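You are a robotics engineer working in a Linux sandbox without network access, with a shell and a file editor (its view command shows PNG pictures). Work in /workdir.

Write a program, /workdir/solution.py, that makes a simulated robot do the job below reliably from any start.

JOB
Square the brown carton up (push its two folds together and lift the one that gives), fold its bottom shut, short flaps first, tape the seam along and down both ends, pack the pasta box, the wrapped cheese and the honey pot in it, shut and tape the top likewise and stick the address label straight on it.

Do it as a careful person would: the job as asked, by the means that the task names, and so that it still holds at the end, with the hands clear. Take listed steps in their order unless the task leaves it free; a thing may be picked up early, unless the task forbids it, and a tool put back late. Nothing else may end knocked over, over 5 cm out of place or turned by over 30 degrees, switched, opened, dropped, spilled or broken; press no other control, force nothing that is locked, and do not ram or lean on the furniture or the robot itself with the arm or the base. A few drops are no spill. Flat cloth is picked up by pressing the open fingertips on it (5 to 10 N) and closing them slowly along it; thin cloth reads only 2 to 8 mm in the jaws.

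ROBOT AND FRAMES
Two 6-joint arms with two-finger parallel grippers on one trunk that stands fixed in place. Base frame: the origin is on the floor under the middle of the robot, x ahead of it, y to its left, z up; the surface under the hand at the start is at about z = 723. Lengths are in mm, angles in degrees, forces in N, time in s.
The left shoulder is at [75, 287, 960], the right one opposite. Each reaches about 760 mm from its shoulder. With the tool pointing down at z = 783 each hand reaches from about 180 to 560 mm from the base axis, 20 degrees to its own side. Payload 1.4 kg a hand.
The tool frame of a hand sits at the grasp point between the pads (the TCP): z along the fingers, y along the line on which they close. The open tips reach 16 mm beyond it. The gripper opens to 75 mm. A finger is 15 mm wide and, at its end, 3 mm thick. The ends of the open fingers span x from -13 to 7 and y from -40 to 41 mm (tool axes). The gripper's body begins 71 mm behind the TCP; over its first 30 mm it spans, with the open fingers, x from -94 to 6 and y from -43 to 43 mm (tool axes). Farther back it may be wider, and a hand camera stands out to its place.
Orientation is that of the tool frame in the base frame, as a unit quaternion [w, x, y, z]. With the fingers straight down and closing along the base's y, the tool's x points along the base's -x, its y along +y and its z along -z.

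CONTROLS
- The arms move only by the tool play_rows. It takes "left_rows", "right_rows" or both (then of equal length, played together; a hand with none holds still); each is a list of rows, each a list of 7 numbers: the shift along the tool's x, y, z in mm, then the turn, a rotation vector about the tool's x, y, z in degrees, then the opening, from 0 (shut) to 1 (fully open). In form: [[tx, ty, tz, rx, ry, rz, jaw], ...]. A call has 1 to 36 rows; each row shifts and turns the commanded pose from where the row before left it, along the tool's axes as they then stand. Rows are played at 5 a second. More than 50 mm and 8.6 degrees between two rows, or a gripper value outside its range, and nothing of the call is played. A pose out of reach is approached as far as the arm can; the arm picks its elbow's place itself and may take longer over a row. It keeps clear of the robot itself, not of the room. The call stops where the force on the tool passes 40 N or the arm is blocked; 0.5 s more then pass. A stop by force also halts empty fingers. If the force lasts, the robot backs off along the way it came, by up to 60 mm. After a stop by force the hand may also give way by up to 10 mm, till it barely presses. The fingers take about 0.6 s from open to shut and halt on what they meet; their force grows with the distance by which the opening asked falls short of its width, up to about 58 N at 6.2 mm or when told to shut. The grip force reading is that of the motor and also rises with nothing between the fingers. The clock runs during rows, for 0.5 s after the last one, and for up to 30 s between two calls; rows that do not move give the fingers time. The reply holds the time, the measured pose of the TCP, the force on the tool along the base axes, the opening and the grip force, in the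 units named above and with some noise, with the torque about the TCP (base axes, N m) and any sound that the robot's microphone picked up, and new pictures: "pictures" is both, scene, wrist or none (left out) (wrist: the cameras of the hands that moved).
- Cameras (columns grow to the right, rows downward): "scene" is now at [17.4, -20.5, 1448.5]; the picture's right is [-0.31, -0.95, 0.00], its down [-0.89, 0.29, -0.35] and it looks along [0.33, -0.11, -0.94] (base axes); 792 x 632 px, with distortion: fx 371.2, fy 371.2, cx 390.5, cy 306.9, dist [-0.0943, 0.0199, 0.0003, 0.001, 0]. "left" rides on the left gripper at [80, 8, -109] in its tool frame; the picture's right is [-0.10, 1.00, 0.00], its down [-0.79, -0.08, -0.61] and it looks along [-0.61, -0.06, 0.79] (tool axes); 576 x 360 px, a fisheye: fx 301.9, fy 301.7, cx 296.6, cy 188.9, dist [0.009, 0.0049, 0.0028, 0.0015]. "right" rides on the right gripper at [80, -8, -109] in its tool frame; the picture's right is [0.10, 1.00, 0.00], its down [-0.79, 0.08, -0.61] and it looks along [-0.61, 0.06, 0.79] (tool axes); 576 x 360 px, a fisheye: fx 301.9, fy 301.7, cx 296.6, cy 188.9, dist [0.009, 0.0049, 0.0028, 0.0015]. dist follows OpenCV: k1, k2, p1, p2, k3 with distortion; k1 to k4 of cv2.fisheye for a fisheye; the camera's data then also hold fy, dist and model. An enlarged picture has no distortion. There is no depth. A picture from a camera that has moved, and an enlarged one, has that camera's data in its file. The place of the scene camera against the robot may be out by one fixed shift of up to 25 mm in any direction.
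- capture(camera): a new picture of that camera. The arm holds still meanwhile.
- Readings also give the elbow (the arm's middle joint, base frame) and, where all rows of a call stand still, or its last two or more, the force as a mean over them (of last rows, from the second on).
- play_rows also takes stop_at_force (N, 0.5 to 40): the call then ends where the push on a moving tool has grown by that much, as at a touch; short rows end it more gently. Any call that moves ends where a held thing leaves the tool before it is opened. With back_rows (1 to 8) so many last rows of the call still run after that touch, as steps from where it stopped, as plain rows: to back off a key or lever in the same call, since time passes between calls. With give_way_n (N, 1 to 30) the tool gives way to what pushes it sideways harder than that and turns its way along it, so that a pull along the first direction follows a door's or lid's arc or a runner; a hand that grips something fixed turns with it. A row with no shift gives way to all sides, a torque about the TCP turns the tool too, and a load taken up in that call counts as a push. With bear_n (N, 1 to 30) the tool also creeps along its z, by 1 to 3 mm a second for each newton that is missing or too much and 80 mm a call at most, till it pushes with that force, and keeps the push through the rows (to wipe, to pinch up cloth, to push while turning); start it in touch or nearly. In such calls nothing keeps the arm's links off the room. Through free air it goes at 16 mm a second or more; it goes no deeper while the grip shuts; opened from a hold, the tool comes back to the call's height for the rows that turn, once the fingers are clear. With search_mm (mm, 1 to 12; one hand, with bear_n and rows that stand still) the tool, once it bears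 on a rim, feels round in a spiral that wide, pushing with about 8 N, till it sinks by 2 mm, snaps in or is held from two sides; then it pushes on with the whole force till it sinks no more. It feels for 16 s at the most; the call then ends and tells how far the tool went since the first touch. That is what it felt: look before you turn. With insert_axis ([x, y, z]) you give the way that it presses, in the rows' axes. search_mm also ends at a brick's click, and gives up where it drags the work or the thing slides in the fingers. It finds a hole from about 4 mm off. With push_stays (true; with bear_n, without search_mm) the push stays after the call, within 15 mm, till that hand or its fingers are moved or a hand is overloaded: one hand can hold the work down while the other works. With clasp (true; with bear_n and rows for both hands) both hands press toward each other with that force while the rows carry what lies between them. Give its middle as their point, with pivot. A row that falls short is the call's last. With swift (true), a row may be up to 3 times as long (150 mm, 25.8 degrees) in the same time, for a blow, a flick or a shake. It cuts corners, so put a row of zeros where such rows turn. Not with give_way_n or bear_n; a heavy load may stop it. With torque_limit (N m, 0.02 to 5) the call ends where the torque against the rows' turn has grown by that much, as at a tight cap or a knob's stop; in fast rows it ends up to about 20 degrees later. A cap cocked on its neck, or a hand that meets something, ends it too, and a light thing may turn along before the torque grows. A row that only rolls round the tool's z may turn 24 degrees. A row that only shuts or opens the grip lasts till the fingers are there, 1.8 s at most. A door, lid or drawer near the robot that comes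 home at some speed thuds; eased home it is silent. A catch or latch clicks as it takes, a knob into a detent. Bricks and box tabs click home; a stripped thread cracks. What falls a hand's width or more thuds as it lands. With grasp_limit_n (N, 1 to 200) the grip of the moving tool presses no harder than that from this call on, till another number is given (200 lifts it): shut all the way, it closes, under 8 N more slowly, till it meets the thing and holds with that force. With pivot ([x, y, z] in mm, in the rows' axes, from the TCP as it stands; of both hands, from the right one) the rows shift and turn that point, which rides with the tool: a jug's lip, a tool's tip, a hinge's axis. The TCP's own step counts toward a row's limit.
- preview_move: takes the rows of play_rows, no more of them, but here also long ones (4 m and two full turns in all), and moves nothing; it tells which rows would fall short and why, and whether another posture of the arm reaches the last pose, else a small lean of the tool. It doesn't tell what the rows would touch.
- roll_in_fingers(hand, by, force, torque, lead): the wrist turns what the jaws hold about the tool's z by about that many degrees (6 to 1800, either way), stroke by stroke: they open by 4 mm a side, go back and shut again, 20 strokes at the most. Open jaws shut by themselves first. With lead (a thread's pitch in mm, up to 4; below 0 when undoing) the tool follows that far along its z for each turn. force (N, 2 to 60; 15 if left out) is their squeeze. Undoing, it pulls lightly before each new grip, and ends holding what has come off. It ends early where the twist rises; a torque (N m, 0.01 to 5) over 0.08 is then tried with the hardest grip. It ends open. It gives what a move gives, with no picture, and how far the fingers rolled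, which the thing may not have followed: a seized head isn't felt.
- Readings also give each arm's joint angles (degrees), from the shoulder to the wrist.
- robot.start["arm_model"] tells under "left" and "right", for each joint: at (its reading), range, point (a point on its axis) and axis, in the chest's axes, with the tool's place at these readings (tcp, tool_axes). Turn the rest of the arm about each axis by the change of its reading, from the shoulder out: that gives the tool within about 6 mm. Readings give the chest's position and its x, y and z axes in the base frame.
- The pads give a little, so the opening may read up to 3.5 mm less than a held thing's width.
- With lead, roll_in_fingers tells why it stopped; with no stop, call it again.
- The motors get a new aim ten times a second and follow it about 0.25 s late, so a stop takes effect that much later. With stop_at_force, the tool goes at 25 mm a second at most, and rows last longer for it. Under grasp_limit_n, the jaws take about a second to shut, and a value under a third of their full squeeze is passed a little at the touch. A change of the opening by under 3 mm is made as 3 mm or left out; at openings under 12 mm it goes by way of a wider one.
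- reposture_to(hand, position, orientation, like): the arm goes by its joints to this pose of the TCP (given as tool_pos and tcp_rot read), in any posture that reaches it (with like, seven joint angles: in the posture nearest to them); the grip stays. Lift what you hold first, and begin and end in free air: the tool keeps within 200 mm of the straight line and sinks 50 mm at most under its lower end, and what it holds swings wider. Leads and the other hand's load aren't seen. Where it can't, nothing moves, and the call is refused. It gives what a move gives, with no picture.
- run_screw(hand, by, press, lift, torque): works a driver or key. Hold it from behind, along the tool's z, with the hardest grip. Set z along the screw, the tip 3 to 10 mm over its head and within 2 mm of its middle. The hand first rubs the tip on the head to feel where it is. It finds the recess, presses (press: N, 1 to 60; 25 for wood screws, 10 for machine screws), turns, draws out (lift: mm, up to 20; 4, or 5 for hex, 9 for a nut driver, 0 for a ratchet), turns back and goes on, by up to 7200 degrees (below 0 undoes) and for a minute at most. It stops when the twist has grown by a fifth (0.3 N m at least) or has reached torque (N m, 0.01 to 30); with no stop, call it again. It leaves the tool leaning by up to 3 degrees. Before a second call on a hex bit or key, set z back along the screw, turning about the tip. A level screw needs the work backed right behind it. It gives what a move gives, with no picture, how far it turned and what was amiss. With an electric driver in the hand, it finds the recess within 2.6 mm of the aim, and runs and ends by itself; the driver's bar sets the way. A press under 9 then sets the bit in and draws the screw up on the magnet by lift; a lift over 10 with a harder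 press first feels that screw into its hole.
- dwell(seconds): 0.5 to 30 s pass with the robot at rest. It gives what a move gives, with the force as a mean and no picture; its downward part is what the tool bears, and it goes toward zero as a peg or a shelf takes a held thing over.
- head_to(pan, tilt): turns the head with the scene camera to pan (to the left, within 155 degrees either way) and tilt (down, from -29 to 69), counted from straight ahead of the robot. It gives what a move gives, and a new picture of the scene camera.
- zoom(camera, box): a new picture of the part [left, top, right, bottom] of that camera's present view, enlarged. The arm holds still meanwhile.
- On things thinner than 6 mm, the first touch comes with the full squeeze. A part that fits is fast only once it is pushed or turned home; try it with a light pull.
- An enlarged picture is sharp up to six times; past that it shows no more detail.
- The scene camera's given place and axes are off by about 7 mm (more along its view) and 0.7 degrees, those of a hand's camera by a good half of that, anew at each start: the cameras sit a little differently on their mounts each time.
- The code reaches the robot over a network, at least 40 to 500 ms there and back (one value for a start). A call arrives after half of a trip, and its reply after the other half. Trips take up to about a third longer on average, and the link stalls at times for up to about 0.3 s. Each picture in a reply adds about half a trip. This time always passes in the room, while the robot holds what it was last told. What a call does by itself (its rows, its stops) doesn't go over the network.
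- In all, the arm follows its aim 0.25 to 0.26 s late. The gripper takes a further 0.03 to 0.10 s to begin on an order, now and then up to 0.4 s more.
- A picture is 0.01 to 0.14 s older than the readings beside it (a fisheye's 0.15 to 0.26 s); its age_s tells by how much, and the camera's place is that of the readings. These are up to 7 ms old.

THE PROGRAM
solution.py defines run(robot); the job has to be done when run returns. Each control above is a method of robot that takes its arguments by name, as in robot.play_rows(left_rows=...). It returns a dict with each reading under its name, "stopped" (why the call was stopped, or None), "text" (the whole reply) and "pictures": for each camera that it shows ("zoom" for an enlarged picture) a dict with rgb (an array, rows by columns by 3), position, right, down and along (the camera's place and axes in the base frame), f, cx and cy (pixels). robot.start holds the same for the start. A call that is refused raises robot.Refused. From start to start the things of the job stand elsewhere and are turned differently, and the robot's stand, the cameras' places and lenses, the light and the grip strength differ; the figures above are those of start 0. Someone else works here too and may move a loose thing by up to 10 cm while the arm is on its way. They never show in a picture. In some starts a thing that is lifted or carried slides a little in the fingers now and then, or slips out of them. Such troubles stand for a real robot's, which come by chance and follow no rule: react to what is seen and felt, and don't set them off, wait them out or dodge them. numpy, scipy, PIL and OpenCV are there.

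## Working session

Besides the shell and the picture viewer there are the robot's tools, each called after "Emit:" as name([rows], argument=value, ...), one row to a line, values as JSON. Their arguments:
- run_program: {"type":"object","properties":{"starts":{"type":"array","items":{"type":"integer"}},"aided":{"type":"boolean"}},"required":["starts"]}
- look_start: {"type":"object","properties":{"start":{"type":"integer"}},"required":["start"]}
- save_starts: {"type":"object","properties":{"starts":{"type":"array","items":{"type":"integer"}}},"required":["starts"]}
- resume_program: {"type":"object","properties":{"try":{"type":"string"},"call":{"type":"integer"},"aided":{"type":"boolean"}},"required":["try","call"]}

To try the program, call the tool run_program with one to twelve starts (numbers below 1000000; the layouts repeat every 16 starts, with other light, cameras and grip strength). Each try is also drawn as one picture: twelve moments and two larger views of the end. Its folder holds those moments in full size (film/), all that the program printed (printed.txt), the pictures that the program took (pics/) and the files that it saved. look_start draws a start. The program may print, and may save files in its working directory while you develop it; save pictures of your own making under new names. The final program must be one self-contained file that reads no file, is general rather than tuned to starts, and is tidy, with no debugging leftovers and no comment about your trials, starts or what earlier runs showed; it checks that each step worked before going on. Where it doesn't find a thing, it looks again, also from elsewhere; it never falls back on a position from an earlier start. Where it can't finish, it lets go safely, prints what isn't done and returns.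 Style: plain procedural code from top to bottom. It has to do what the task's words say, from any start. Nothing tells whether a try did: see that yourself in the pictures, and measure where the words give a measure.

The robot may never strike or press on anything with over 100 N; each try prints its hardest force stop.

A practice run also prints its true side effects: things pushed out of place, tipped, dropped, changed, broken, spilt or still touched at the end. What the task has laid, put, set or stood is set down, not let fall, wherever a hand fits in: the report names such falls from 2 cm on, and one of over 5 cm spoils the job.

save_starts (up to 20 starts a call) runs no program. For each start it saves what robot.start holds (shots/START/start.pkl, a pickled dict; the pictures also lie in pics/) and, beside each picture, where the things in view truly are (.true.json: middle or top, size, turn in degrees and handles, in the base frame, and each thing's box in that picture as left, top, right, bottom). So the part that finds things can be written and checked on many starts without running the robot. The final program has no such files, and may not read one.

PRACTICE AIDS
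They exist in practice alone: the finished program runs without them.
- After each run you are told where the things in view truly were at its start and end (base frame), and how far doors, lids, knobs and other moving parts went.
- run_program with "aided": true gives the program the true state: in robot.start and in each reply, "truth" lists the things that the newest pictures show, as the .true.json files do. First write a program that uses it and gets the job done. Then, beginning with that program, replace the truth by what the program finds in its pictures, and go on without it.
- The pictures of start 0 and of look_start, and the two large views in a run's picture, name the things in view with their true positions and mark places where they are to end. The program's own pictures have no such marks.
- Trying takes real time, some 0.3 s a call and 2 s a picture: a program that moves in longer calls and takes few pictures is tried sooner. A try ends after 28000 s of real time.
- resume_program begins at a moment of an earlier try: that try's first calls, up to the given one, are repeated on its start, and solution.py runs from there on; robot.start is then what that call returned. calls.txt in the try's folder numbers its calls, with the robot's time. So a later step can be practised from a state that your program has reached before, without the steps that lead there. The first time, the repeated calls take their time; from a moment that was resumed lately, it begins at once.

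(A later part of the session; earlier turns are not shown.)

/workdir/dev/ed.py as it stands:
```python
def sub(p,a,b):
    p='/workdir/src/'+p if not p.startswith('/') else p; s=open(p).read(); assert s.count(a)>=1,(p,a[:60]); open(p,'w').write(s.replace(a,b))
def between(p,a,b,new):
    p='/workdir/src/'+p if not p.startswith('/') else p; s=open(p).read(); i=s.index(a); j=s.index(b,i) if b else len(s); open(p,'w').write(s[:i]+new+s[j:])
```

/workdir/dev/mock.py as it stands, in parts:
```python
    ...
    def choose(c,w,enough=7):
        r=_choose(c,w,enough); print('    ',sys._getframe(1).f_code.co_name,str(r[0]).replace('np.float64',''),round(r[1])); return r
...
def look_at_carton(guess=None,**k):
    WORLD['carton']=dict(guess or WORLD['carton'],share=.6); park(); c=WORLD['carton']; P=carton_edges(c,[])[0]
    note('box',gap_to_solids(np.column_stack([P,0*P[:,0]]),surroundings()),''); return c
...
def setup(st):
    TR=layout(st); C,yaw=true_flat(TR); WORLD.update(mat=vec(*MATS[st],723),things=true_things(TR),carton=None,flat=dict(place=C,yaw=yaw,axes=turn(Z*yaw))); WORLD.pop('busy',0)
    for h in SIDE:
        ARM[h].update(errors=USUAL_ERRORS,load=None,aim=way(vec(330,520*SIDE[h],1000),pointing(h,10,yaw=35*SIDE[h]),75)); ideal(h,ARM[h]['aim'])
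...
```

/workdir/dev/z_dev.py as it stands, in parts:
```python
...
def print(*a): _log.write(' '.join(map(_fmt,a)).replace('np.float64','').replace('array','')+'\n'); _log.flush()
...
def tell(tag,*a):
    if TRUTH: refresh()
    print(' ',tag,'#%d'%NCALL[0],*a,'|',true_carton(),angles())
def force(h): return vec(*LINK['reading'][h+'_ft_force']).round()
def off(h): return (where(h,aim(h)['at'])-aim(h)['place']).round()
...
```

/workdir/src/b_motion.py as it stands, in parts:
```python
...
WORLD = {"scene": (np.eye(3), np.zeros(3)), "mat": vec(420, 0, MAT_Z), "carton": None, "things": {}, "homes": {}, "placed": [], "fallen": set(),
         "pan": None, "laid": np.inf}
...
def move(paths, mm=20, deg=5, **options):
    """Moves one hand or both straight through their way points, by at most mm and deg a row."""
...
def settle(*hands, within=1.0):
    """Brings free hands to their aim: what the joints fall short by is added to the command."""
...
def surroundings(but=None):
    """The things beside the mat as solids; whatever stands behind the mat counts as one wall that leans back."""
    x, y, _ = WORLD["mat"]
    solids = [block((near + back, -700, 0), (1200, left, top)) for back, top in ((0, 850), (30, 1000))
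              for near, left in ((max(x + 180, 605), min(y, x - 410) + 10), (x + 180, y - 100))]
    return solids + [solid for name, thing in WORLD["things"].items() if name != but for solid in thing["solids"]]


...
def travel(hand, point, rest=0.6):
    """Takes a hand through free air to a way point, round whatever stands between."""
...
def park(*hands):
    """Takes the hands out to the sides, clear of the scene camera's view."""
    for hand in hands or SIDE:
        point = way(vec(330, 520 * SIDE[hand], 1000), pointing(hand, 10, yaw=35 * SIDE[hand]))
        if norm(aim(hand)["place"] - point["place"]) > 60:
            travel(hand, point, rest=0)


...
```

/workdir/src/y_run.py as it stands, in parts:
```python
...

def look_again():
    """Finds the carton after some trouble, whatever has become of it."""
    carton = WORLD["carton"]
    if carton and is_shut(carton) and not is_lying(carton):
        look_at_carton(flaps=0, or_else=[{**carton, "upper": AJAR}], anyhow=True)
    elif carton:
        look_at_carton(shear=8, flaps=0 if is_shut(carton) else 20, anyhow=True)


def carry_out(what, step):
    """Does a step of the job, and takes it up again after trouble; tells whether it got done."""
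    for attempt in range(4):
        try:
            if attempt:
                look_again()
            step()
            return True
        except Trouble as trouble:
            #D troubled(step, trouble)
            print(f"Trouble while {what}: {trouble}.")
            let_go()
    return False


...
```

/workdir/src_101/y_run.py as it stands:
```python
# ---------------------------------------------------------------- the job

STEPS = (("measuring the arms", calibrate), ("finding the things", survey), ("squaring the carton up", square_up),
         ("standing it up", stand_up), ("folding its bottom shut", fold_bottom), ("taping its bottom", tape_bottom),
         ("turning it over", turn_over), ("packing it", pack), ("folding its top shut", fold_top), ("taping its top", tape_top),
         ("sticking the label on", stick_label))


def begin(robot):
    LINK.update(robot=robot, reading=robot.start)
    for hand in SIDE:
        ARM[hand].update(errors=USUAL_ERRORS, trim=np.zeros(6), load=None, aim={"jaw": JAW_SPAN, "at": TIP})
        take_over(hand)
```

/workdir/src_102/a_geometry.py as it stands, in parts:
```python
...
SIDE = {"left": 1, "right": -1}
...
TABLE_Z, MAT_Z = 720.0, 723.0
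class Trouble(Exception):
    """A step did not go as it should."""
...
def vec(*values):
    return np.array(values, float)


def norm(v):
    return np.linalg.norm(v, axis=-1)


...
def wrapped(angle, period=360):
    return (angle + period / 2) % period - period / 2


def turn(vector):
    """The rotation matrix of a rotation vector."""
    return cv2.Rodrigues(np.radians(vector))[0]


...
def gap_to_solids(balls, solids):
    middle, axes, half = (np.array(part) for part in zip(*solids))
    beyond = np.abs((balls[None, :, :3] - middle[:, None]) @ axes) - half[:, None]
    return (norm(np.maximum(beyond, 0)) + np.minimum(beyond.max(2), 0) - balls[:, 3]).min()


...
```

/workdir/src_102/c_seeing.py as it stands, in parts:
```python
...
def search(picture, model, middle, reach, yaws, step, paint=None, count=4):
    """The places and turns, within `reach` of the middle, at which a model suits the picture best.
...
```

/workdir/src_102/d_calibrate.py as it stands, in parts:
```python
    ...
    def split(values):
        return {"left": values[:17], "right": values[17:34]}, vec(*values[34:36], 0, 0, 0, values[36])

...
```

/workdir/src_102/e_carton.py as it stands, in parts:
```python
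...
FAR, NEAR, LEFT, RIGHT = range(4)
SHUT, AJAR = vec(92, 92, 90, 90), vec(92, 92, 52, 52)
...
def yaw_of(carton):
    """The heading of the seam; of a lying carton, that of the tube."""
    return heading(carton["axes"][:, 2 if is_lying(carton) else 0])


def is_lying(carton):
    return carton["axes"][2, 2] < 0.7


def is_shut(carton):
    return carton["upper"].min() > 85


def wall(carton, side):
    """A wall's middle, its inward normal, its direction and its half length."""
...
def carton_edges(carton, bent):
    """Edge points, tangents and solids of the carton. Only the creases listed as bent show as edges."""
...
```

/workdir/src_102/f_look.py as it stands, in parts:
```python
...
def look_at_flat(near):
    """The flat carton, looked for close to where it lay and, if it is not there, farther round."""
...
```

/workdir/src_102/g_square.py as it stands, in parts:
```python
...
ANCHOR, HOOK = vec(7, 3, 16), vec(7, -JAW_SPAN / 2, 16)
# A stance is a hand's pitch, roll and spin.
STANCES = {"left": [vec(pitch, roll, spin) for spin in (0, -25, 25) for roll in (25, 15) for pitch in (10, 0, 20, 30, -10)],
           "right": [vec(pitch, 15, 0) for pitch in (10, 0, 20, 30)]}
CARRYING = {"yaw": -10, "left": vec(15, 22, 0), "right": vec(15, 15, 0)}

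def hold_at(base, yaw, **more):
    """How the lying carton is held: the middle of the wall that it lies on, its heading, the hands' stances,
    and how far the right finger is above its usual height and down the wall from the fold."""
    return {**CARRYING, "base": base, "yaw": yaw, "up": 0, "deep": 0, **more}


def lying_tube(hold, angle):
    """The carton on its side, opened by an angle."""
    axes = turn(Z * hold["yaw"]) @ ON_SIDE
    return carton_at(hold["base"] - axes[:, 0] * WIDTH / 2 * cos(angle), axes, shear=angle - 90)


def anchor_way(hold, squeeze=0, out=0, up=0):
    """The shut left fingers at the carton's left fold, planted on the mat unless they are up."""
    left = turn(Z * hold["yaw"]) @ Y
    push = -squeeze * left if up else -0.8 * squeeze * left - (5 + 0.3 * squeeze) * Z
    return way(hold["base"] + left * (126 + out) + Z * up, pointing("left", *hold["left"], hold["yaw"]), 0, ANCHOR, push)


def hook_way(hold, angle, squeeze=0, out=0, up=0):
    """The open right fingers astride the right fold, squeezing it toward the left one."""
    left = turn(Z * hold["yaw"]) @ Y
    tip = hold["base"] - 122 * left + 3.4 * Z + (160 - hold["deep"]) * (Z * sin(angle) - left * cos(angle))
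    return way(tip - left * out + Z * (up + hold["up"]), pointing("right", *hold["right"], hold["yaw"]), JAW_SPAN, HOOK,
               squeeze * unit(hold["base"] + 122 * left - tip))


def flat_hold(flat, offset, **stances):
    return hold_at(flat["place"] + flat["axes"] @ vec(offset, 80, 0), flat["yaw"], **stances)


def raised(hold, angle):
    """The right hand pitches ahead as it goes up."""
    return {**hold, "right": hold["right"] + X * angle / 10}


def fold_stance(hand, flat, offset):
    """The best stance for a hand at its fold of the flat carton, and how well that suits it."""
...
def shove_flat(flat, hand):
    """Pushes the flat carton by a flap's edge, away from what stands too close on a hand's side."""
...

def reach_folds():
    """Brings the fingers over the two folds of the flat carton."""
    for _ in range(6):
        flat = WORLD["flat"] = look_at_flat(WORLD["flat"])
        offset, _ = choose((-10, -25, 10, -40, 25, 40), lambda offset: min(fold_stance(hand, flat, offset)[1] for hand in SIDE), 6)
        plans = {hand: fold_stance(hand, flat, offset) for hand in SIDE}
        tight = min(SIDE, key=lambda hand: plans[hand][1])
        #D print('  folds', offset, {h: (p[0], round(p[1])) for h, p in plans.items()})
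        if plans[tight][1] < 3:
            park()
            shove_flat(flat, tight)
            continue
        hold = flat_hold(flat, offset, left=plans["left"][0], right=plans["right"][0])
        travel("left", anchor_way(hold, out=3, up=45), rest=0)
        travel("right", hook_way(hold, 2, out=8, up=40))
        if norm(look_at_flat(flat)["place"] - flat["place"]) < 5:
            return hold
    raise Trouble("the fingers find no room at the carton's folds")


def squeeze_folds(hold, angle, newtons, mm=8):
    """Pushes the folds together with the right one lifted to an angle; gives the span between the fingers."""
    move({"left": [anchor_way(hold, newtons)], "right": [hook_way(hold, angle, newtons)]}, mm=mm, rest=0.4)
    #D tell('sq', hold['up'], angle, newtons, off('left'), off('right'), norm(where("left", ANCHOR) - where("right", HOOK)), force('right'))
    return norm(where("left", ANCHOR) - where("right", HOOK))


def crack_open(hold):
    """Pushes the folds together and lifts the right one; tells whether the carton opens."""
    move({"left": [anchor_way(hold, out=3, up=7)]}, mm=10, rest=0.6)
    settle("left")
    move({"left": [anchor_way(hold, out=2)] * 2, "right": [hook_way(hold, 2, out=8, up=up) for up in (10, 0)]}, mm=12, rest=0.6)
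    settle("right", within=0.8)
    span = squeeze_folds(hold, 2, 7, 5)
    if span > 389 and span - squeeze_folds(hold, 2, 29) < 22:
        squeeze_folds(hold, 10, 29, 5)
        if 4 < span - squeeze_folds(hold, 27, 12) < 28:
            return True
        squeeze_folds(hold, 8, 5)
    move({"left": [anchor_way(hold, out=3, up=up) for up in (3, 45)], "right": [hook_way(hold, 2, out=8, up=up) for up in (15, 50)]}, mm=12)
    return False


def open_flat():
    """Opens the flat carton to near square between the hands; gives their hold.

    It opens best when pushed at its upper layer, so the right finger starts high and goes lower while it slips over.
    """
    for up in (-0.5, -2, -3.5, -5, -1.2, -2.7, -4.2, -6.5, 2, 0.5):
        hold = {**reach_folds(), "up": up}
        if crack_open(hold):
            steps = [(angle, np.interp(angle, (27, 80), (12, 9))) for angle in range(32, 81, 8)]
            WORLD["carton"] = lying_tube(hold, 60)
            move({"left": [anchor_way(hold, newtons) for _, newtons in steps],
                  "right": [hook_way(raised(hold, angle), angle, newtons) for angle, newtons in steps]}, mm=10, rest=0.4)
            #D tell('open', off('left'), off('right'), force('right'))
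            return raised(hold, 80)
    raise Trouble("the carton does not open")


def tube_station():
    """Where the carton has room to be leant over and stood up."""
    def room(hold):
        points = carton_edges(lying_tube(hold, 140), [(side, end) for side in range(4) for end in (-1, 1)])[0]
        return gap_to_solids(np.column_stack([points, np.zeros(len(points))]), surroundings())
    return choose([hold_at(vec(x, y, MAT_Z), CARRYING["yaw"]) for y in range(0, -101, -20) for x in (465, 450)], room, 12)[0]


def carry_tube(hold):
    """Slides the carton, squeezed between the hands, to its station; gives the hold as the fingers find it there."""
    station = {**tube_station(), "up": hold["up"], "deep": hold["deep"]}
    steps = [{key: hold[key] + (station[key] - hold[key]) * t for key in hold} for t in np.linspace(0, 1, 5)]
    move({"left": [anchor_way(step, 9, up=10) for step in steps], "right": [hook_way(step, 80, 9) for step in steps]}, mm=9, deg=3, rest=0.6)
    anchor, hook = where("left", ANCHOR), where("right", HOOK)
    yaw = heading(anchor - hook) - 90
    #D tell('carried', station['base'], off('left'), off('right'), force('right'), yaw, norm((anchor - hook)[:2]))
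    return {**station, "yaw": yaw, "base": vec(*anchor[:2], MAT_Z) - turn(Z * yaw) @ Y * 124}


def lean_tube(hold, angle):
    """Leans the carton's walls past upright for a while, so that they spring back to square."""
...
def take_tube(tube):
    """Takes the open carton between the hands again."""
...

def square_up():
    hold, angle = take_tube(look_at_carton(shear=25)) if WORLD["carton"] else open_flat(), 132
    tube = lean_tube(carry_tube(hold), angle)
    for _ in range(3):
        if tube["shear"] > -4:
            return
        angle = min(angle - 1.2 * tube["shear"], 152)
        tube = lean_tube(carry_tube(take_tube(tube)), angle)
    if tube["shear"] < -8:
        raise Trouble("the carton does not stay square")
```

```bash
cd /workdir && cat > dev/n50.py <<'E'
import glob,re,numpy as np
rows=[]
for f in sorted(glob.glob('/workdir/runs/09[4-9]_start*/log.txt')+glob.glob('/workdir/runs/10*_start*/log.txt')):
    L=open(f).read().split('\n'); folds=''
    for i,l in enumerate(L):
        if l.startswith('  folds'): n=re.findall(r'-?\d+',l.replace('.,',',').replace('.]',']')); folds=' '.join(n[:4])+' / '+n[5]
        if l.startswith('  flat'): yaw=l.split(']')[1].split()[0]
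        if re.match(r'  sq #\d+ \S+ 2 7 ',l):
            S=[]
            for m in L[i:i+4]:
                if not m.startswith('  sq') or (S and re.match(r'  sq #\d+ \S+ 2 7 ',m)): break
                v=re.findall(r'\[([^\]]*)\]',m); span=float(m.split(']')[2].split('[')[0]); S.append((m.split()[2],[np.array(x.split(),float) for x in v],span,int(re.search(r'wall (-?\d+)',m)[1])))
            ok=len(S)==4 and S[3][3]>15
            rows.append((ok,f.split('/')[-2].replace('_start','s'),yaw,folds,S))
for ok,name,yaw,folds,S in rows:
    print('OK ' if ok else '-- ',name,'y',yaw,'|',folds,'| up',S[0][0],'sp',*['%.0f'%s[2] for s in S],'R',*['%d,%d,%d'%tuple(s[1][1]) for s in S[:3]],'F',*['%d,%d'%tuple(s[1][2][1:]) for s in S[1:3]],'w',S[2][3] if len(S)>2 else '')
E
python3 dev/n50.py | tail -75
```

```text
OK  094s0 y -0.2 | -25 10 15 0 / 20 | up 0.0 sp 398 389 388 388 R -3,13,0 -6,18,0 -6,18,-1 F -18,0 -22,-2 w 10
--  094s3 y -10.9 | -10 10 25 0 / 10 | up 0.0 sp 381 R 13,25,7 F w 
--  094s3 y -10.9 | -10 10 25 0 / 10 | up -1.5 sp 384 R 15,22,7 F w 
--  094s3 y -10.9 | -10 10 25 0 / 10 | up -3.0 sp 396 254 R 8,11,4 42,100,43 F 0,-3 w 
--  094s3 y -10.9 | -10 10 25 0 / 10 | up -4.5 sp 392 257 R 1,1,1 38,95,35 F 3,-2 w 
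--  094s3 y -10.9 | -10 10 25 0 / 10 | up -6.0 sp 393 263 R -2,0,1 41,86,29 F -2,1 w 
--  094s3 y -10.9 | -10 10 25 0 / 10 | up -7.5 sp 387 R 9,2,3 F w 
--  094s3 y -3.5 | -10 10 25 0 / 20 | up -0.8 sp 385 R 7,23,6 F w 
OK  094s3 y -3.5 | -10 10 25 0 / 20 | up -2.3 sp 396 383 382 384 R 3,13,2 5,21,5 11,21,3 F -22,2 -22,-3 w 9
OK  094s5 y 20.9 | 10 10 25 0 / 0 | up 0.0 sp 400 388 388 389 R -8,13,-2 -14,19,-1 -13,19,-6 F -20,0 -22,-3 w 8
--  094s9 y 9.0 | -10 10 25 0 / 10 | up 0.0 sp 384 R 0,24,7 F w 
OK  094s9 y 9.0 | -10 10 25 0 / 10 | up -1.5 sp 396 383 382 385 R 2,13,2 1,22,3 4,22,-3 F -22,0 -24,-2 w 8
OK  101s1 y 24.6 | 10 0 25 0 / 10 | up 0.0 sp 400 387 387 388 R -9,6,-2 -16,13,-3 -18,11,-8 F -22,5 -25,-1 w 8
--  101s10 y -1.7 | -10 10 25 0 / 10 | up 0.0 sp 379 R 6,23,5 F w 
OK  101s10 y -1.7 | -10 10 25 0 / 10 | up -1.5 sp 398 386 384 386 R 3,7,1 10,16,5 21,17,2 F -26,-1 -28,-2 w 6
--  101s11 y 14.2 | -10 10 25 0 / 20 | up 0.0 sp 397 267 R -2,10,2 -34,92,25 F 0,0 w 
--  101s11 y 14.2 | -10 10 25 0 / 20 | up -1.5 sp 382 R -3,19,3 F w 
--  101s11 y 14.2 | -10 10 25 0 / 20 | up -3.0 sp 389 271 R -3,15,2 -36,87,21 F -1,0 w 
--  101s11 y 14.2 | -10 10 25 0 / 20 | up -4.5 sp 398 279 R -5,0,0 -17,82,17 F -1,2 w 
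--  101s11 y 14.2 | -10 10 25 0 / 20 | up -6.0 sp 403 285 R 7,1,2 -43,69,12 F -1,2 w 
--  101s11 y 14.2 | -10 10 25 0 / 20 | up -7.5 sp 388 R -20,8,0 F w 
OK  101s11 y 13.2 | 25 10 25 0 / 30 | up -0.8 sp 397 384 382 385 R -4,14,0 -4,24,3 -5,24,-2 F -19,0 -20,-2 w 9
--  101s2 y -25.6 | -10 20 15 0 / 10 | up 0.0 sp 375 R 22,25,8 F w 
--  101s2 y -25.6 | -10 20 15 0 / 10 | up -1.5 sp 379 R 22,21,10 F w 
--  101s2 y -25.6 | -10 20 15 0 / 10 | up -3.0 sp 398 R 9,5,3 F w 
--  101s2 y -25.1 | -10 20 15 0 / 10 | up -0.8 sp 377 R 22,21,9 F w 
--  101s2 y -25.1 | -10 20 15 0 / 10 | up -2.3 sp 398 381 399 472 R 8,4,3 17,9,9 9,1,-2 F -25,-2 -4,-5 w 3
--  101s2 y -25.1 | -10 20 15 0 / 10 | up -3.8 sp 492 357 R -24,-20,-2 37,70,22 F -3,1 w 
--  101s2 y -25.1 | -10 20 15 0 / 10 | up -5.3 sp 494 354 R -24,-24,-2 39,67,21 F -3,3 w 
--  101s2 y -25.1 | -10 20 15 0 / 10 | up -6.8 sp 494 356 R -25,-23,-2 36,68,23 F -2,3 w 
--  101s2 y -25.1 | -10 20 15 0 / 10 | up -8.3 sp 498 355 R -25,-26,-2 39,68,23 F 0,2 w 
--  101s2 y -26.4 | -25 30 25 -25 / 20 | up 3.0 sp 480 R -46,-44,-4 F w 
--  101s4 y -8.9 | -10 10 25 0 / 10 | up 0.0 sp 389 R 2,20,3 F w 
OK  101s4 y -8.9 | -10 10 25 0 / 10 | up -1.5 sp 397 388 387 386 R 2,12,1 3,18,2 7,17,0 F -22,-1 -21,-2 w 9
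OK  101s6 y 6.1 | -25 10 25 0 / 30 | up 0.0 sp 397 387 386 386 R -5,9,-1 -4,18,1 -2,18,-1 F -22,-2 -24,-2 w 10
OK  101s7 y 6.1 | -10 0 15 0 / 20 | up 0.0 sp 399 390 389 388 R -1,9,0 -1,15,1 -1,15,-1 F -22,0 -24,-2 w 9
OK  101s8 y -0.2 | -10 20 25 0 / 30 | up 0.0 sp 398 384 383 385 R 3,11,2 3,19,4 11,20,4 F -26,4 -26,-2 w 10
OK  102s0 y -0.2 | -25 10 15 0 / 20 | up -0.5 sp 399 390 388 388 R -4,13,0 -8,18,0 -8,19,-1 F -19,2 -26,-1 w 10
OK  102s12 y 2.8 | -10 10 25 0 / 10 | up -0.5 sp 400 388 387 388 R -1,10,2 -2,18,4 -2,18,0 F -24,-2 -25,-2 w 9
OK  102s13 y -0.8 | -10 30 15 -25 / 30 | up -0.5 sp 402 388 388 390 R 0,9,1 3,16,3 5,16,1 F -24,2 -24,-3 w 10
--  102s14 y -0.7 | -10 20 25 0 / 30 | up -0.5 sp 387 R 5,23,6 F w 
OK  102s14 y -1.6 | -10 20 25 0 / 20 | up -2 sp 398 388 385 386 R 3,11,2 12,19,5 20,21,6 F -23,3 -26,-2 w 11
--  102s15 y -7.8 | -10 20 15 0 / 10 | up -0.5 sp 386 R 10,23,5 F w 
OK  102s15 y -7.9 | -10 10 15 -25 / 10 | up -2 sp 402 390 389 391 R 8,8,3 12,14,5 15,14,3 F -27,1 -28,-2 w 10
--  102s17 y 26.8 | 10 -10 25 0 / 10 | up -0.5 sp 401 R -8,8,-1 F w 
--  102s17 y 25.2 | 10 0 25 0 / 0 | up -0.5 sp 402 389 389 398 R -9,10,-2 -21,14,-3 -20,13,-6 F -22,-2 -22,-3 w 2
--  102s17 y 23.6 | 10 0 25 0 / 0 | up -2 sp 401 390 389 398 R -11,8,-1 -19,14,0 -20,12,-3 F -22,0 -22,-2 w 2
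--  102s17 y 21.9 | 25 0 25 0 / 0 | up -3.5 sp 400 389 389 397 R -4,6,-1 -10,12,-1 -11,10,-5 F -24,1 -24,-3 w 2
--  102s17 y 21.4 | 25 0 25 0 / 0 | up -5 sp 400 389 388 397 R -8,10,0 -18,15,1 -17,15,-3 F -21,1 -25,-3 w 2
--  102s17 y 20.2 | 25 10 25 0 / 0 | up -1.2 sp 401 R -11,11,-3 F w 
OK  102s17 y 19.7 | -40 -10 25 0 / 30 | up -0.5 sp 402 390 389 389 R -3,7,-1 -13,12,-4 -14,12,-6 F -21,5 -25,-1 w 9
--  102s2 y -25.6 | -10 20 15 0 / 10 | up -0.5 sp 374 R 24,25,10 F w 
OK  102s2 y -25.5 | -10 20 15 0 / 10 | up -2 sp 397 383 382 384 R 10,4,3 14,8,6 16,8,4 F -21,0 -22,-4 w 10
--  102s23 y 6.0 | -10 0 15 0 / 20 | up -0.5 sp 398 266 R -4,8,-1 -23,84,22 F -1,0 w 
OK  102s23 y 0.7 | -10 10 25 0 / 20 | up -2 sp 398 389 387 387 R -2,12,1 1,18,2 5,18,2 F -21,-1 -22,-1 w 10
OK  102s27 y 14.4 | -10 10 25 0 / 20 | up -0.5 sp 398 386 385 388 R -2,9,1 -2,19,3 1,19,-1 F -24,1 -24,-1 w 9
--  102s3 y -10.9 | -10 10 25 0 / 10 | up -0.5 sp 380 R 13,26,8 F w 
OK  102s3 y -10.9 | -10 10 25 0 / 10 | up -2 sp 396 382 381 384 R 11,11,3 14,18,6 19,18,2 F -23,0 -24,-3 w 9
OK  102s5 y 20.9 | 10 10 25 0 / 0 | up -0.5 sp 398 388 387 387 R -6,10,-1 -10,17,-1 -11,17,-7 F -21,4 -22,-2 w 7
--  102s9 y 9.0 | -10 10 25 0 / 10 | up -0.5 sp 386 R -2,24,4 F w 
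OK  102s9 y 8.0 | -10 10 25 0 / 10 | up -2 sp 397 384 383 386 R 2,12,3 3,21,4 8,22,-1 F -25,1 -22,-2 w 8
```

```bash
cd /workdir && python3 - <<'E'
exec(open('dev/ed.py').read())
between('g_square.py','def reach_folds():','def squeeze_folds','''def fold_hold(flat, first=0):
    """A hold at the folds that suits both hands, and the hand that has too little room there, if any."""
    offset, _ = choose(np.roll(OFFSETS, -first), lambda offset: min(fold_stance(hand, flat, offset)[1] for hand in SIDE), 6)
    plans = {hand: fold_stance(hand, flat, offset) for hand in SIDE}
    tight = min(SIDE, key=lambda hand: plans[hand][1])
    #D print('  folds', offset, {h: (p[0], round(p[1])) for h, p in plans.items()})
    return flat_hold(flat, offset, left=plans["left"][0], right=plans["right"][0]), tight if plans[tight][1] < 3 else None


def reach_folds(first):
    """Brings the fingers over the two folds of the flat carton."""
    for _ in range(6):
        flat = WORLD["flat"] = look_at_flat(WORLD["flat"])
        hold, tight = fold_hold(flat, first)
        if tight:
            park()
            shove_flat(flat, tight)
            continue
        travel("left", anchor_way(hold, out=3, up=45), rest=0)
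        travel("right", hook_way(hold, 2, out=8, up=40))
        if norm(look_at_flat(flat)["place"] - flat["place"]) < 5:
            return hold
    raise Trouble("the fingers find no room at the carton's folds")


''')
between('g_square.py','def crack_open(hold):','def carry_tube','''def crack_open(hold):
    """Pushes the folds together and lifts the right one; tells whether the carton "opens", "holds" or the finger "slips"."""
    move({"left": [anchor_way(hold, out=3, up=7)]}, mm=10, rest=0.6)
    settle("left")
    move({"left": [anchor_way(hold, out=2)] * 2, "right": [hook_way(hold, 2, out=8, up=up) for up in (10, 0)]}, mm=12, rest=0.6)
    settle("right", within=0.8)
    span, outcome = squeeze_folds(hold, 2, 7, 5), "slips"
    if span > 389 and span - squeeze_folds(hold, 2, 29) < 22:
        squeeze_folds(hold, 10, 29, 5)
        closer = span - squeeze_folds(hold, 27, 12)
        if 6 < closer < 28:
            return "opens"
        outcome = "holds" if -5 < closer <= 6 else "slips"
        squeeze_folds(hold, 8, 5)
    move({"left": [anchor_way(hold, out=3, up=up) for up in (3, 45)], "right": [hook_way(hold, 2, out=8, up=up) for up in (15, 50)]}, mm=12)
    return outcome


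def raise_fold(hold, angle):
    """Lifts the right fold on from an angle till the carton is nearly square; gives the hold."""
    steps = [(now, np.interp(now, (27, 80), (12, 9))) for now in np.linspace(angle, 80, 7)]
    WORLD["carton"] = lying_tube(hold, 60)
    move({"left": [anchor_way(hold, newtons) for _, newtons in steps],
          "right": [hook_way(raised(hold, now), now, newtons) for now, newtons in steps]}, mm=10, rest=0.4)
    #D tell('open', off('left'), off('right'), force('right'))
    return raised(hold, 80)


def open_flat():
    """Opens the flat carton between the hands; gives their hold.

    It opens best when pushed at its upper layer, so the right finger goes as high as it can without slipping over.
    """
    up = -1.0
    for attempt in range(12):
        hold = {**reach_folds(attempt // 3), "up": up}
        outcome = crack_open(hold)
        if outcome == "opens":
            return raise_fold(hold, 32)
        up = wrapped(up + (1.1 if outcome == "holds" else -1.5) + 2, 9) - 2
    raise Trouble("the carton does not open")


def tube_station():
    """Where the carton has room to be leant over and stood up."""
    def room(hold):
        points = np.vstack([carton_edges(lying_tube(hold, angle), [(side, end) for side in range(4) for end in (-1, 1)])[0] for angle in (80, 136)])
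        return gap_to_solids(np.column_stack([points, np.zeros(len(points))]), surroundings())
    return choose([hold_at(vec(x, y, MAT_Z), CARRYING["yaw"]) for y in range(0, -101, -10) for x in (465, 450)], room, 12)[0]


''')
sub('g_square.py','''    steps = [{key: hold[key] + (station[key] - hold[key]) * t for key in hold} for t in np.linspace(0, 1, 5)]
''','''    steps = [{key: hold[key] + (station[key] - hold[key]) * t for key in hold} for t in np.linspace(0, 1, 5)]
    for step, t in zip(steps, (0, 0.4, 0.8, 1, 1)):
        step["base"][1] = hold["base"][1] + (station["base"][1] - hold["base"][1]) * t
''')
sub('g_square.py','"""Slides the carton, squeezed between the hands, to its station; gives the hold as the fingers find it there."""','"""Slides the carton, squeezed between the hands, to its station, sideways first; gives the hold as the fingers find it there."""')
sub('g_square.py','CARRYING = {','OFFSETS = (-10, -25, 10, -40, 25, 40)\nCARRYING = {')
sub('g_square.py','# A stance is a hand\'s pitch, roll and spin.','# A stance is a hand\'s pitch, roll and spin; an offset is a place along the folds.')
sub('g_square.py','-0.8 * squeeze * left','-0.72 * squeeze * left')
between('g_square.py','def square_up():',None,'''def reopen(tube):
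    """Opens the carton again when it has sunk half way back; gives the hold."""
    angle, axes = 90 + tube["shear"], turn(Z * yaw_of(tube))
    flat = {"place": vec(*wall(tube, RIGHT)[0][:2], MAT_Z) - 80 * axes[:, 1], "axes": axes, "yaw": yaw_of(tube)}
    hold = {**fold_hold(flat)[0], "up": -7}
    travel("left", anchor_way(hold, out=12, up=45), rest=0)
    travel("right", hook_way(hold, angle, out=14, up=60))
    move({"left": [anchor_way(hold, out=12, up=5), anchor_way(hold, out=6)], "right": [hook_way(hold, angle, out=14, up=up) for up in (10, 0)]}, mm=9)
    squeeze_folds(hold, angle, 12)
    return raise_fold(hold, angle + 4)


def square_up():
    tube, angle = WORLD["carton"], 132
    hold = open_flat() if not tube else reopen(tube) if tube["shear"] < -22 else take_tube(tube)
    tube = lean_tube(carry_tube(hold), angle)
    for _ in range(3):
        if tube["shear"] > -4:
            return
        angle = min(angle - 1.2 * tube["shear"], 152)
        tube = lean_tube(carry_tube(take_tube(tube)), angle)
    if tube["shear"] < -8:
        raise Trouble("the carton does not stay square")


''')
between('y_run.py','def look_again():','def carry_out','''def look_again():
    """Finds the carton after some trouble, whatever has become of it."""
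    carton = WORLD["carton"]
    if carton and is_lying(carton) and carton["lower"].max() < 45:
        base = hold_at(vec(*wall(carton, RIGHT)[0][:2], MAT_Z), yaw_of(carton))
        look_at_carton(shear=8, flaps=3, or_else=[lying_tube(base, angle) for angle in range(12, 110, 12)], anyhow=True)
    elif carton and is_shut(carton) and not is_lying(carton):
        tops = [{**carton, "upper": upper} for upper in ((SHUT, AJAR) if WORLD["laid"] < np.inf else (AJAR, SHUT))]
        look_at_carton(tops[0], flaps=0, or_else=tops[1:], anyhow=True)
    elif carton:
        look_at_carton(shear=8, flaps=0 if is_shut(carton) else 20, anyhow=True)


''')
sub('y_run.py','for attempt in range(4):','for attempt in range(5):')
E
cat > dev/n51.py <<'E'
exec(open('/workdir/dev/mock.py').read())
for st in range(16):
    setup(st); h=tube_station(); print(st,h['base'][:2],end=' | ')
print()
setup(1)
for P,y in (((366,-88),26.8),((364,-86),23.6),((361,-75),19.7)):
    flat=dict(place=vec(*P,723),yaw=y,axes=turn(Z*y))
    for o in OFFSETS: print(P,o,{h:(fold_stance(h,flat,o)[0],round(fold_stance(h,flat,o)[1])) for h in SIDE})
E
python3 dev/n51.py | sed 's/array//g'; cat dev/n20.py | head -20 | cut -c1-250; grep -n '"laid"' src/*.py | cut -c1-200
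```

```text
0 [450. -40.] | 1 [450. -70.] | 2 [465.   0.] | 3 [465.   0.] | 4 [465. -20.] | 5 [450.   0.] | 6 [450.   0.] | 7 [450.   0.] | 8 [465.   0.] | 9 [465.   0.] | 10 [465.   0.] | 11 [450.   0.] | 12 [465.   0.] | 13 [465.   0.] | 14 [450.   0.] | 15 [450.   0.] | 
(366, -88) -10 {'left': (([-10.,  25.,   0.]), 11), 'right': (([ 0., 15.,  0.]), 6)}
(366, -88) -25 {'left': (([-10.,  15.,   0.]), 12), 'right': (([ 0., 15.,  0.]), 0)}
(366, -88) 10 {'left': (([ 0., 25.,  0.]), 7), 'right': (([10., 15.,  0.]), 10)}
(366, -88) -40 {'left': (([-10.,  15.,  25.]), 15), 'right': (([10., 15.,  0.]), -2)}
(366, -88) 25 {'left': (([ 0., 25.,  0.]), 12), 'right': (([20., 15.,  0.]), 11)}
(366, -88) 40 {'left': (([ 0., 25.,  0.]), 17), 'right': (([30., 15.,  0.]), 11)}
(364, -86) -10 {'left': (([-10.,  25.,   0.]), 15), 'right': (([ 0., 15.,  0.]), 2)}
(364, -86) -25 {'left': (([-10.,  25.,   0.]), 9), 'right': (([ 0., 15.,  0.]), -1)}
(364, -86) 10 {'left': (([ 0., 25.,  0.]), 11), 'right': (([ 0., 15.,  0.]), 9)}
(364, -86) -40 {'left': (([-10.,  15.,   0.]), 9), 'right': (([10., 15.,  0.]), -2)}
(364, -86) 25 {'left': (([ 0., 25.,  0.]), 16), 'right': (([10., 15.,  0.]), 11)}
(364, -86) 40 {'left': (([10., 25.,  0.]), 10), 'right': (([20., 15.,  0.]), 12)}
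(361, -75) -10 {'left': (([ 0., 25.,  0.]), 8), 'right': (([ 0., 15.,  0.]), 3)}
(361, -75) -25 {'left': (([-10.,  25.,   0.]), 14), 'right': (([30., 15.,  0.]), 2)}
(361, -75) 10 {'left': (([ 0., 25.,  0.]), 15), 'right': (([ 0., 15.,  0.]), 7)}
(361, -75) -40 {'left': (([-10.,  25.,   0.]), 7), 'right': (([30., 15.,  0.]), 4)}
(361, -75) 25 {'left': (([10., 25.,  0.]), 9), 'right': (([10., 15.,  0.]), 8)}
(361, -75) 40 {'left': (([10., 25.,  0.]), 16), 'right': (([10., 15.,  0.]), 13)}
exec(open('/workdir/dev/new.py').read())
def load(f):
    d=pickle.load(open(f,'rb')); run=os.path.dirname(f)
    # the zoom that belongs to it: same focal length and centre
    for z in sorted(glob.glob(run+'/pics/*zoom.png')):
        c=json.load(open(z[:-4]+'.json'))
        if abs(c['f']-d['picture']['focal'][0])<1e-3 and abs(c['cx']-d['picture']['centre'][0])<1e-3 and abs(c['cy']-d['picture']['centre'][1])<1e-3: last=z
    parked(); p=picture_from(raw(last)); d['picture']={**p,**d['picture']}; return d
def tc(d):
    TR=d['truth']; P=[vec(*TR[f'{k} {e} flap']['pivot']) for k in('front','back') for e in('bottom','top')]
    return np.mean(P,0),wrapped(heading(vec(*TR['front bottom flap']['axis'])),180)
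def met(pic,e,size=700):
    pts,tan,sol=e; seen=in_view(pic,pts,sol); px,nm=normals_in(pic,pts[seen],tan[seen]); o,cl=edge_peaks(pic,px,nm,4,3); w=(cl*np.exp(-.5*(o/1.3)**2)).max(1)
    lo,hi=px.min(0)-20,px.max(0)+20; c=(lo+hi)/2; s=size/(hi-lo).max()
    im=cv2.warpAffine(rgb_of(pic),np.array([[s,0,size/2-s*c[0]],[0,s,size/2-s*c[1]]]),(size,size),flags=cv2.INTER_CUBIC)
    for (u,v),x in zip((px-c)*s+size/2,w): cv2.circle(im,(int(u*8),int(v*8)),14,(int(255*(1-x)),int(255*x),0),-1,cv2.LINE_AA,3)
    return im
if __name__=='__main__':
    ims=[]
    for f in sys.argv[1:]:
src/b_motion.py:5:         "pan": None, "laid": np.inf}
src/e_carton.py:80:        edges += [((WORLD["laid"], s * TAPE / 2, z + 2.5), (a, s * TAPE / 2, z + 2.5)) for s in (-1, 1) if WORLD["laid"] < a]
src/j_tape.py:226:    along, WORLD["laid"] = roll_on(carton, -60, -85, 14), -70
src/j_tape.py:230:    WORLD["laid"] = -LENGTH / 2
src/j_tape.py:235:    WORLD["laid"] = np.inf
src/j_tape.py:242:    WORLD["laid"] = 45
src/y_run.py:40:        tops = [{**carton, "upper": upper} for upper in ((SHUT, AJAR) if WORLD["laid"] < np.inf else (AJAR, SHUT))]
```

```bash
cd /workdir && cat src/j_tape.py
```

```text
# ---------------------------------------------------------------- taping

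GUN_BALLS = np.array([(x, 0, 29, 19) for x in (-48, -16, 16, 48)] + [(80, -5, 29, 25), (200, -18, 29, 32), (226, -26, 29, 28)]
                     + [(*ROLL + 30 * vec(cos(a), sin(a), 0), 31) for a in range(0, 360, 60)], float)
WALL_REACH, PLATE_SLANT = LENGTH / 2 + BOARD / 2 + ROLLER_RADIUS, 8
HUB = np.array([(ROLL[0], y, 57) for y in (4, 8, 12, 16)])


def hold_gun(place, axes):
    """Notes the pose that the tape gun has in the right hand."""
    ARM["right"]["load"] = {"name": "tape gun", "weight": 4.5, "middle": place + axes @ vec(95, 12, 29),
                            "balls": carried(GUN_BALLS, place, axes), "pose": (place, axes)}


def hub_tilt():
    """The gun's tilt about the line of the jaws, from where the hand's camera sees the roll's hub between the fingers.

    The hub is a band that is redder than the roll on either side of it, and lighter than the roll's flank.
    """
    picture, (place, axes), (origin, own) = hand_picture("right"), pose_of("right"), WORLD["grasp"]["pose"]
    tilts = np.arange(-14, 46, 0.25)
    points = np.array([place + (origin + HUB @ own.T) @ (axes @ turn(Y * tilt)).T for tilt in tilts])
    red, light = (np.convolve(mean_seen(pixel_values(picture, (picture["light"] @ colour)[None], 0, points), 0), np.hanning(13) / 6, "same")
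                  for colour in (vec(1, -2, 1), np.ones(3) / 3))
    band = (red - np.maximum(np.roll(red, 13), np.roll(red, -13)) + 0.3 * np.minimum(light - np.roll(light, -22), 0.6))[20:-30]
    #D save('inhand', picture, points[20 + band.argmax()]); print('  inhand', tilts[20 + band.argmax()] + 0.01, '%.2f' % band.max(), read_gap('right'), true_grasp())
    return tilts[20 + band.argmax()] if band.max() > 0.1 else None


def check_gun():
    """Allows for how the gun has slid in the fingers: it turns nose down at first, and then sinks toward their tips."""
    if read_gap("right") < 12:
        raise Slip("the tape gun has slipped out of the fingers")
    grasp, tilt = WORLD["grasp"], hub_tilt()
    if None not in (tilt, grasp["tilt"]):
        slide = tilt - grasp["tilt"]
        origin, own = (turn(Y * min(slide, 10)) @ part for part in grasp["pose"])
        hold_gun(origin - own[:, 2] * 89 * sin(max(slide - 10, 0)), own)
        if slide > 10:
            raise Trouble("the tape gun has slid too far in the fingers")


def handle_way(gun):
    return way(gun["place"] + gun["axes"] @ vec(40, 0, 26), pointing("right", 30, yaw=gun["yaw"]), 55, TCP)


def take_gun():
    for _ in range(4):
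        gun = find_thing("tape gun")
        travel("right", shifted(handle_way(gun), 65 * Z), rest=1.2)
        gun = confirmed("right", "tape gun")
        if not gun:
            continue
        grasp = handle_way(gun)
        move({"right": [shifted(grasp, 40 * Z), grasp]}, mm=12, rest=0.6)
        settle("right", within=1.5)
        move({"right": [aim("right", jaw=0)]}, grasp_limit_n=200, rest=0.8)
        if abs(read_gap("right") - 22) < 5:
            place, axes = pose_of("right")
            hold_gun(axes.T @ (gun["place"] - place), axes.T @ gun["axes"])
            found = WORLD["things"].pop("tape gun")
            if norm(found["place"] - WORLD["homes"].setdefault("tape gun", found)["place"]) > 28 and "tape gun" not in WORLD["fallen"]:
                WORLD["homes"]["tape gun"] = found
            WORLD["grasp"] = {"pose": ARM["right"]["load"]["pose"]}
            WORLD["grasp"]["tilt"] = hub_tilt()
            move({"right": [aim("right", 10 * Z), above(aim("right"), 130)]}, mm=10, rest=1.2)
            return check_gun()
        move({"right": [aim("right", jaw=60)]}, rest=0.6)
        move({"right": [aim("right", 90 * Z)]})
    raise Trouble("the tape gun is not caught")


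def on_top(carton, along, aside=0, up=0):
    return carton["middle"] + carton["axes"] @ vec(along, aside, HEIGHT / 2 + BOARD / 2 + up)


def roller_way(carton, along, up, lean, ahead=0, down=0):
    """The gun with its roller in the plane of the seam, leaning from upright, and pressing ahead and down."""
    seam, across, _ = carton["axes"].T
    gun = np.column_stack([seam * sin(lean) - Z * cos(lean), seam * cos(lean) + Z * sin(lean), -across])
    origin, own = ARM["right"]["load"]["pose"]
    return way(on_top(carton, along, WORLD["steer"], up), gun @ own.T, 0, origin + own @ ROLLER, seam * ahead - Z * down)


def least_lean(carton, along, up, ahead=0, down=0):
    """How nearly upright the arm can hold the gun there."""
    return choose(range(18, 49, 2), lambda lean: ease("right", [roller_way(carton, along, up, lean, ahead, down)]), 1)[0]


def roller_at(carton):
    """Where the roller is: along the seam, beside it and above the top."""
    return (where("right", aim("right")["at"]) - on_top(carton, 0)) @ carton["axes"]


def roll_to(carton, along, lean, **others):
    """Rolls the gun along the top, and steers against what it has strayed from the seam."""
    move({"right": [roller_way(carton, along, ROLLER_RADIUS, lean, 0, 8)], **others}, mm=5, deg=3)
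    WORLD["steer"] = np.clip(WORLD["steer"] - 0.6 * roller_at(carton)[1], -20, 20)
    #D roller('roll', along, lean)


def heard(sound):
    return sum(sound in one for one in LINK["heard"])


def hold_flaps(carton):
    """Presses both long flaps down with the open left fingers, near the carton's near end."""
    def ways(along, pitch):
        return [way(on_top(carton, along, 0, up), pointing("left", pitch, roll, 0, yaw_of(carton)), jaw, vec(7, 0, 16), -newtons * Z)
                for up, roll, jaw, newtons in ((75, 16, JAW_SPAN, 0), (22, 3, JAW_SPAN, 6), (6, 0, 44, 8), (0, 0, 44, 18))]

    path = ways(*choose([(along, pitch) for along in (-95, -80, -65) for pitch in (30, 22, 38)], lambda c: ease("left", ways(*c)), 4)[0])
    travel("left", path[0])
    settle("left", within=2)
    move({"left": path[1:]}, mm=7, rest=0.4)
    #D tell('hold', off('left'), force('left'), read_gap('left'))


def start_tape(carton):
    """Presses the tape's end low on the far wall, with the gun as upright as the arm reaches, and rolls up to the edge."""
    def upright(out, up, newtons=0):
        return roller_way(carton, WALL_REACH + out, up, least_lean(carton, WALL_REACH + out, up, -newtons), -newtons)

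    WORLD["steer"], hold = 0, aim("left")
    travel("right", roller_way(carton, 70, 75, 40), rest=0)
    move({"right": [upright(14, 30)]}, mm=14, deg=4, rest=0.6)
    for newtons, WORLD["steer"] in ((11, 0), (14, 0), (13, 8), (13, -8)):
        check_gun()
        before = heard("rip")
        deepest = min(42, ROLLER_RADIUS / np.tan(np.radians(least_lean(carton, WALL_REACH, -30, -newtons) - PLATE_SLANT)))
        move({"right": [upright(14, 0), upright(12, -deepest)]}, mm=8, deg=3, rest=0.6)
        settle("right", within=2)
        braced = {**hold, "push": hold["push"] + 0.7 * newtons * carton["axes"][:, 0]}
        for up, part in zip(np.linspace(-deepest, -4, 5), (1, 1, 1, 0.85, 0.7)):
            move({"left": [braced], "right": [upright(0, up, part * newtons)]}, mm=4, deg=3, rest=0.2)
            #D roller('wall', newtons, up, least_lean(carton, WALL_REACH, up, -newtons))
            if roller_at(carton)[2] > -8:
                break
        if heard("rip") > before:
            return
        move({"left": [hold] * 2, "right": [upright(10, -4), upright(14, 30)]}, mm=6)
    raise Trouble("the tape does not take on the carton's end")


def climb_edge(carton):
    """Rolls up over the far edge, and bears down only when the roller is over it."""
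    lean, hold = least_lean(carton, WALL_REACH, 12), aim("left")
    for up in (14, 20, 26, 32):
        move({"right": [roller_way(carton, WALL_REACH - 4, up - 4, lean, -5), roller_way(carton, 108, up, lean)]}, mm=4, deg=3, rest=0.4)
        #D roller('edge', up)
        if roller_at(carton)[0] < 118:
            return move({"left": [{**hold, "push": hold["push"] * Z}], "right": [roller_way(carton, 100, ROLLER_RADIUS, lean, 0, 8)]}, mm=4)
    raise Trouble("the roller does not get over the carton's edge")


def push_under_roller(carton):
    """The left fingertips push the carton ahead under the roller, to where the gun can get down its near end."""
    seam, across, _ = carton["axes"].T
    depth = min(75, on_top(carton, 0)[2] - MAT_Z - 55)
    start = way(on_top(carton, -LENGTH / 2 - BOARD / 2, 0, -depth), pointing("left", 30, 0, -90, yaw_of(carton)), 0)
    move({"left": [aim("left", 16 * Z, push=0 * Z), aim("left", 22 * Z - 45 * seam, push=0 * Z)]}, mm=12)
    travel("left", shifted(start, -16 * seam))
    roll_to(carton, 30, least_lean(carton, 30, ROLLER_RADIUS, 0, 8))
    settle("left", within=2)
    move({"left": [start, shifted(start, push=5 * seam)]}, mm=6)
    shift = seam * (515 - carton["middle"][0]) / seam[0]
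    ahead = moved(carton, carton["middle"] + shift, np.eye(3))
    roll_to(ahead, 0, least_lean(ahead, 0, ROLLER_RADIUS, 0, 8), left=[aim("left", shift, push=8 * seam - Z)])
    WORLD["carton"] = moved(carton, ahead["middle"] + seam * (seam @ lag("left")), np.eye(3))
    #D print('  pushed', off('left'), force('left'))
    move({"left": [aim("left", -20 * seam, push=0 * Z), aim("left", 60 * Z + 130 * across - 40 * seam, push=0 * Z)]}, mm=15)
    park("left")
    return track_carton(WORLD["carton"])


def hold_top(carton):
    """Holds the carton down with the left fingers, behind the roller and in line with its push."""
    def pressing(along, pitch, spin):
        return way(on_top(carton, along, 6), pointing("left", pitch, 35, spin, yaw_of(carton)), 0, TIP, -newtons * Z)

    room, newtons = room_for("left", 0), 12 if carton["lower"][0] else 17
    choice, value = choose([(along, pitch, spin) for along in (10, 25, 40) for pitch in (25, 15, 35) for spin in (-45, -70)],
                           lambda c: room(joints_at("left", shifted(pressing(*c), 35 * Z))), 25)
    hold = pressing(*choice)
    travel("left", shifted(hold, 40 * Z, push=0 * Z))
    settle("left", within=2)
    move({"left": [shifted(hold, 3 * Z, push=0 * Z), hold]}, mm=6)
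    #D print('  hold top', choice, value, off('left'), force('left'))


def roll_on(carton, along, goal, step):
    """Rolls on, step by step, till the roller has truly come to the goal; gives where it was sent for that."""
    while roller_at(carton)[0] > goal and along > goal - 30:
        along -= step
        roll_to(carton, along, 55)
    return along


def end_tape(carton, along):
    """Rolls off the near edge and down the wall, and tilts the gun till it cuts."""
    for along in np.arange(roll_on(carton, along, -105, 6) - 7, -165, -5):
        move({"right": [roller_way(carton, along, ROLLER_RADIUS, 55, 0, 4)]}, mm=3, rest=0.2)
        #D roller('corner', along)
        if roller_at(carton)[2] < -6:
            break
    move({"right": [roller_way(carton, -WALL_REACH - 4, -18, 57)]}, mm=4)
    cuts, hold = heard("snap"), aim("left")
    braced = {**hold, "push": hold["push"] - 9 * carton["axes"][:, 0]}
    for up in (-20, -32, -44, -56):
        move({"left": [braced], "right": [roller_way(carton, -WALL_REACH, up, 57, 12)]}, mm=4, rest=0.2)
        #D roller('wall', up)
    for lean in (44, 38, 32, 26):
        move({"right": [roller_way(carton, -WALL_REACH, -58, lean, 10)]}, mm=4, deg=2, rest=0.4)
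        #D roller('cut', lean)
        if heard("snap") > cuts:
            break
    move({"left": [hold] * 2, "right": [roller_way(carton, -WALL_REACH - 16, up, 42) for up in (-50, 0)]}, mm=10, deg=4)
    move({"right": [roller_way(carton, -WALL_REACH - 10, 45, 40)]}, mm=15)
    move({"left": [aim("left", 45 * Z, push=0 * Z)]}, mm=12)


def finish_strip(carton, start):
    """Rolls on from a place on the seam to low on the near end."""
    for along in np.arange(-60, start - 10, 35)[::-1]:
        roll_to(carton, along, np.interp(along, (-60, -25), (52, 44)))
    along, WORLD["laid"] = roll_on(carton, -60, -85, 14), -70
    hold_top(carton)
    check_gun()
    end_tape(track_carton(carton), along)
    WORLD["laid"] = -LENGTH / 2


def lay_strip():
    """Lays one strip from low on the far end over the seam to low on the near end."""
    WORLD["laid"] = np.inf
    hold_flaps(look_at_carton(flaps=(2, 2, 8, 8)))
    carton = track_carton({**WORLD["carton"], "upper": SHUT})
    start_tape(carton)
    climb_edge(carton)
    for along in (78, 55):
        roll_to(carton, along, least_lean(carton, along, ROLLER_RADIUS, 0, 8))
    WORLD["laid"] = 45
    finish_strip(push_under_roller(carton), 0)


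def patch_strip(start):
    """Lays a second strip from a place on the seam on."""
    carton, WORLD["steer"] = look_at_carton(flaps=0), 0
    travel("right", roller_way(carton, start, 60, 46))
    check_gun()
    move({"right": [roller_way(carton, start, ROLLER_RADIUS + 10, 46)]}, mm=10, rest=0.4)
    settle("right", within=2)
    move({"right": [roller_way(carton, start, ROLLER_RADIUS, 46, 0, 13)]}, mm=4, rest=0.6)
    finish_strip(carton, start)


def first_bare_spot(carton):
    """How far along the seam the tape is first missing, on the top or down the near end; nothing if it is whole."""
    picture = scene_picture(on_top(carton, 0, 0, -20), 190)
    spots = [(along, 0) for along in range(110, -111, -10)] + [(-(LENGTH + BOARD) / 2, -depth) for depth in range(10, 51, 5)]

    def contrast(along, up, s):
        inside, outside = (np.array([on_top(carton, along, s * aside, up) for aside in row]) for row in ((7, 12, 17), (35, 45, 55)))
        return colour_contrast(picture, vec(1, 0, -1), inside, outside)

    #D save('tape', picture); print('  tape', *['%.0f' % (100 * min(contrast(*spot, s) for s in (-1, 1))) for spot in spots[:23:2] + [(-124, -depth) for depth in range(10, 100, 8)]])
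    return next((along for along, up in spots if min(contrast(along, up, s) for s in (-1, 1)) < 0.05), None)


def tape_seam():
    """Tapes the folded flaps down, and mends the strip till it is whole."""
    for _ in range(4):
        bare = first_bare_spot(WORLD["carton"]) if is_shut(WORLD["carton"]) else LENGTH
        if bare is None and "tape gun" not in WORLD["fallen"]:
            return
        take_gun()
        if bare is not None and bare > 70:
            lay_strip()
        elif bare is not None:
            patch_strip(max(bare + 40, -40))
        park("left")
        put_back("right")
        look_at_top()
    raise Trouble("the tape has not taken all along")
```

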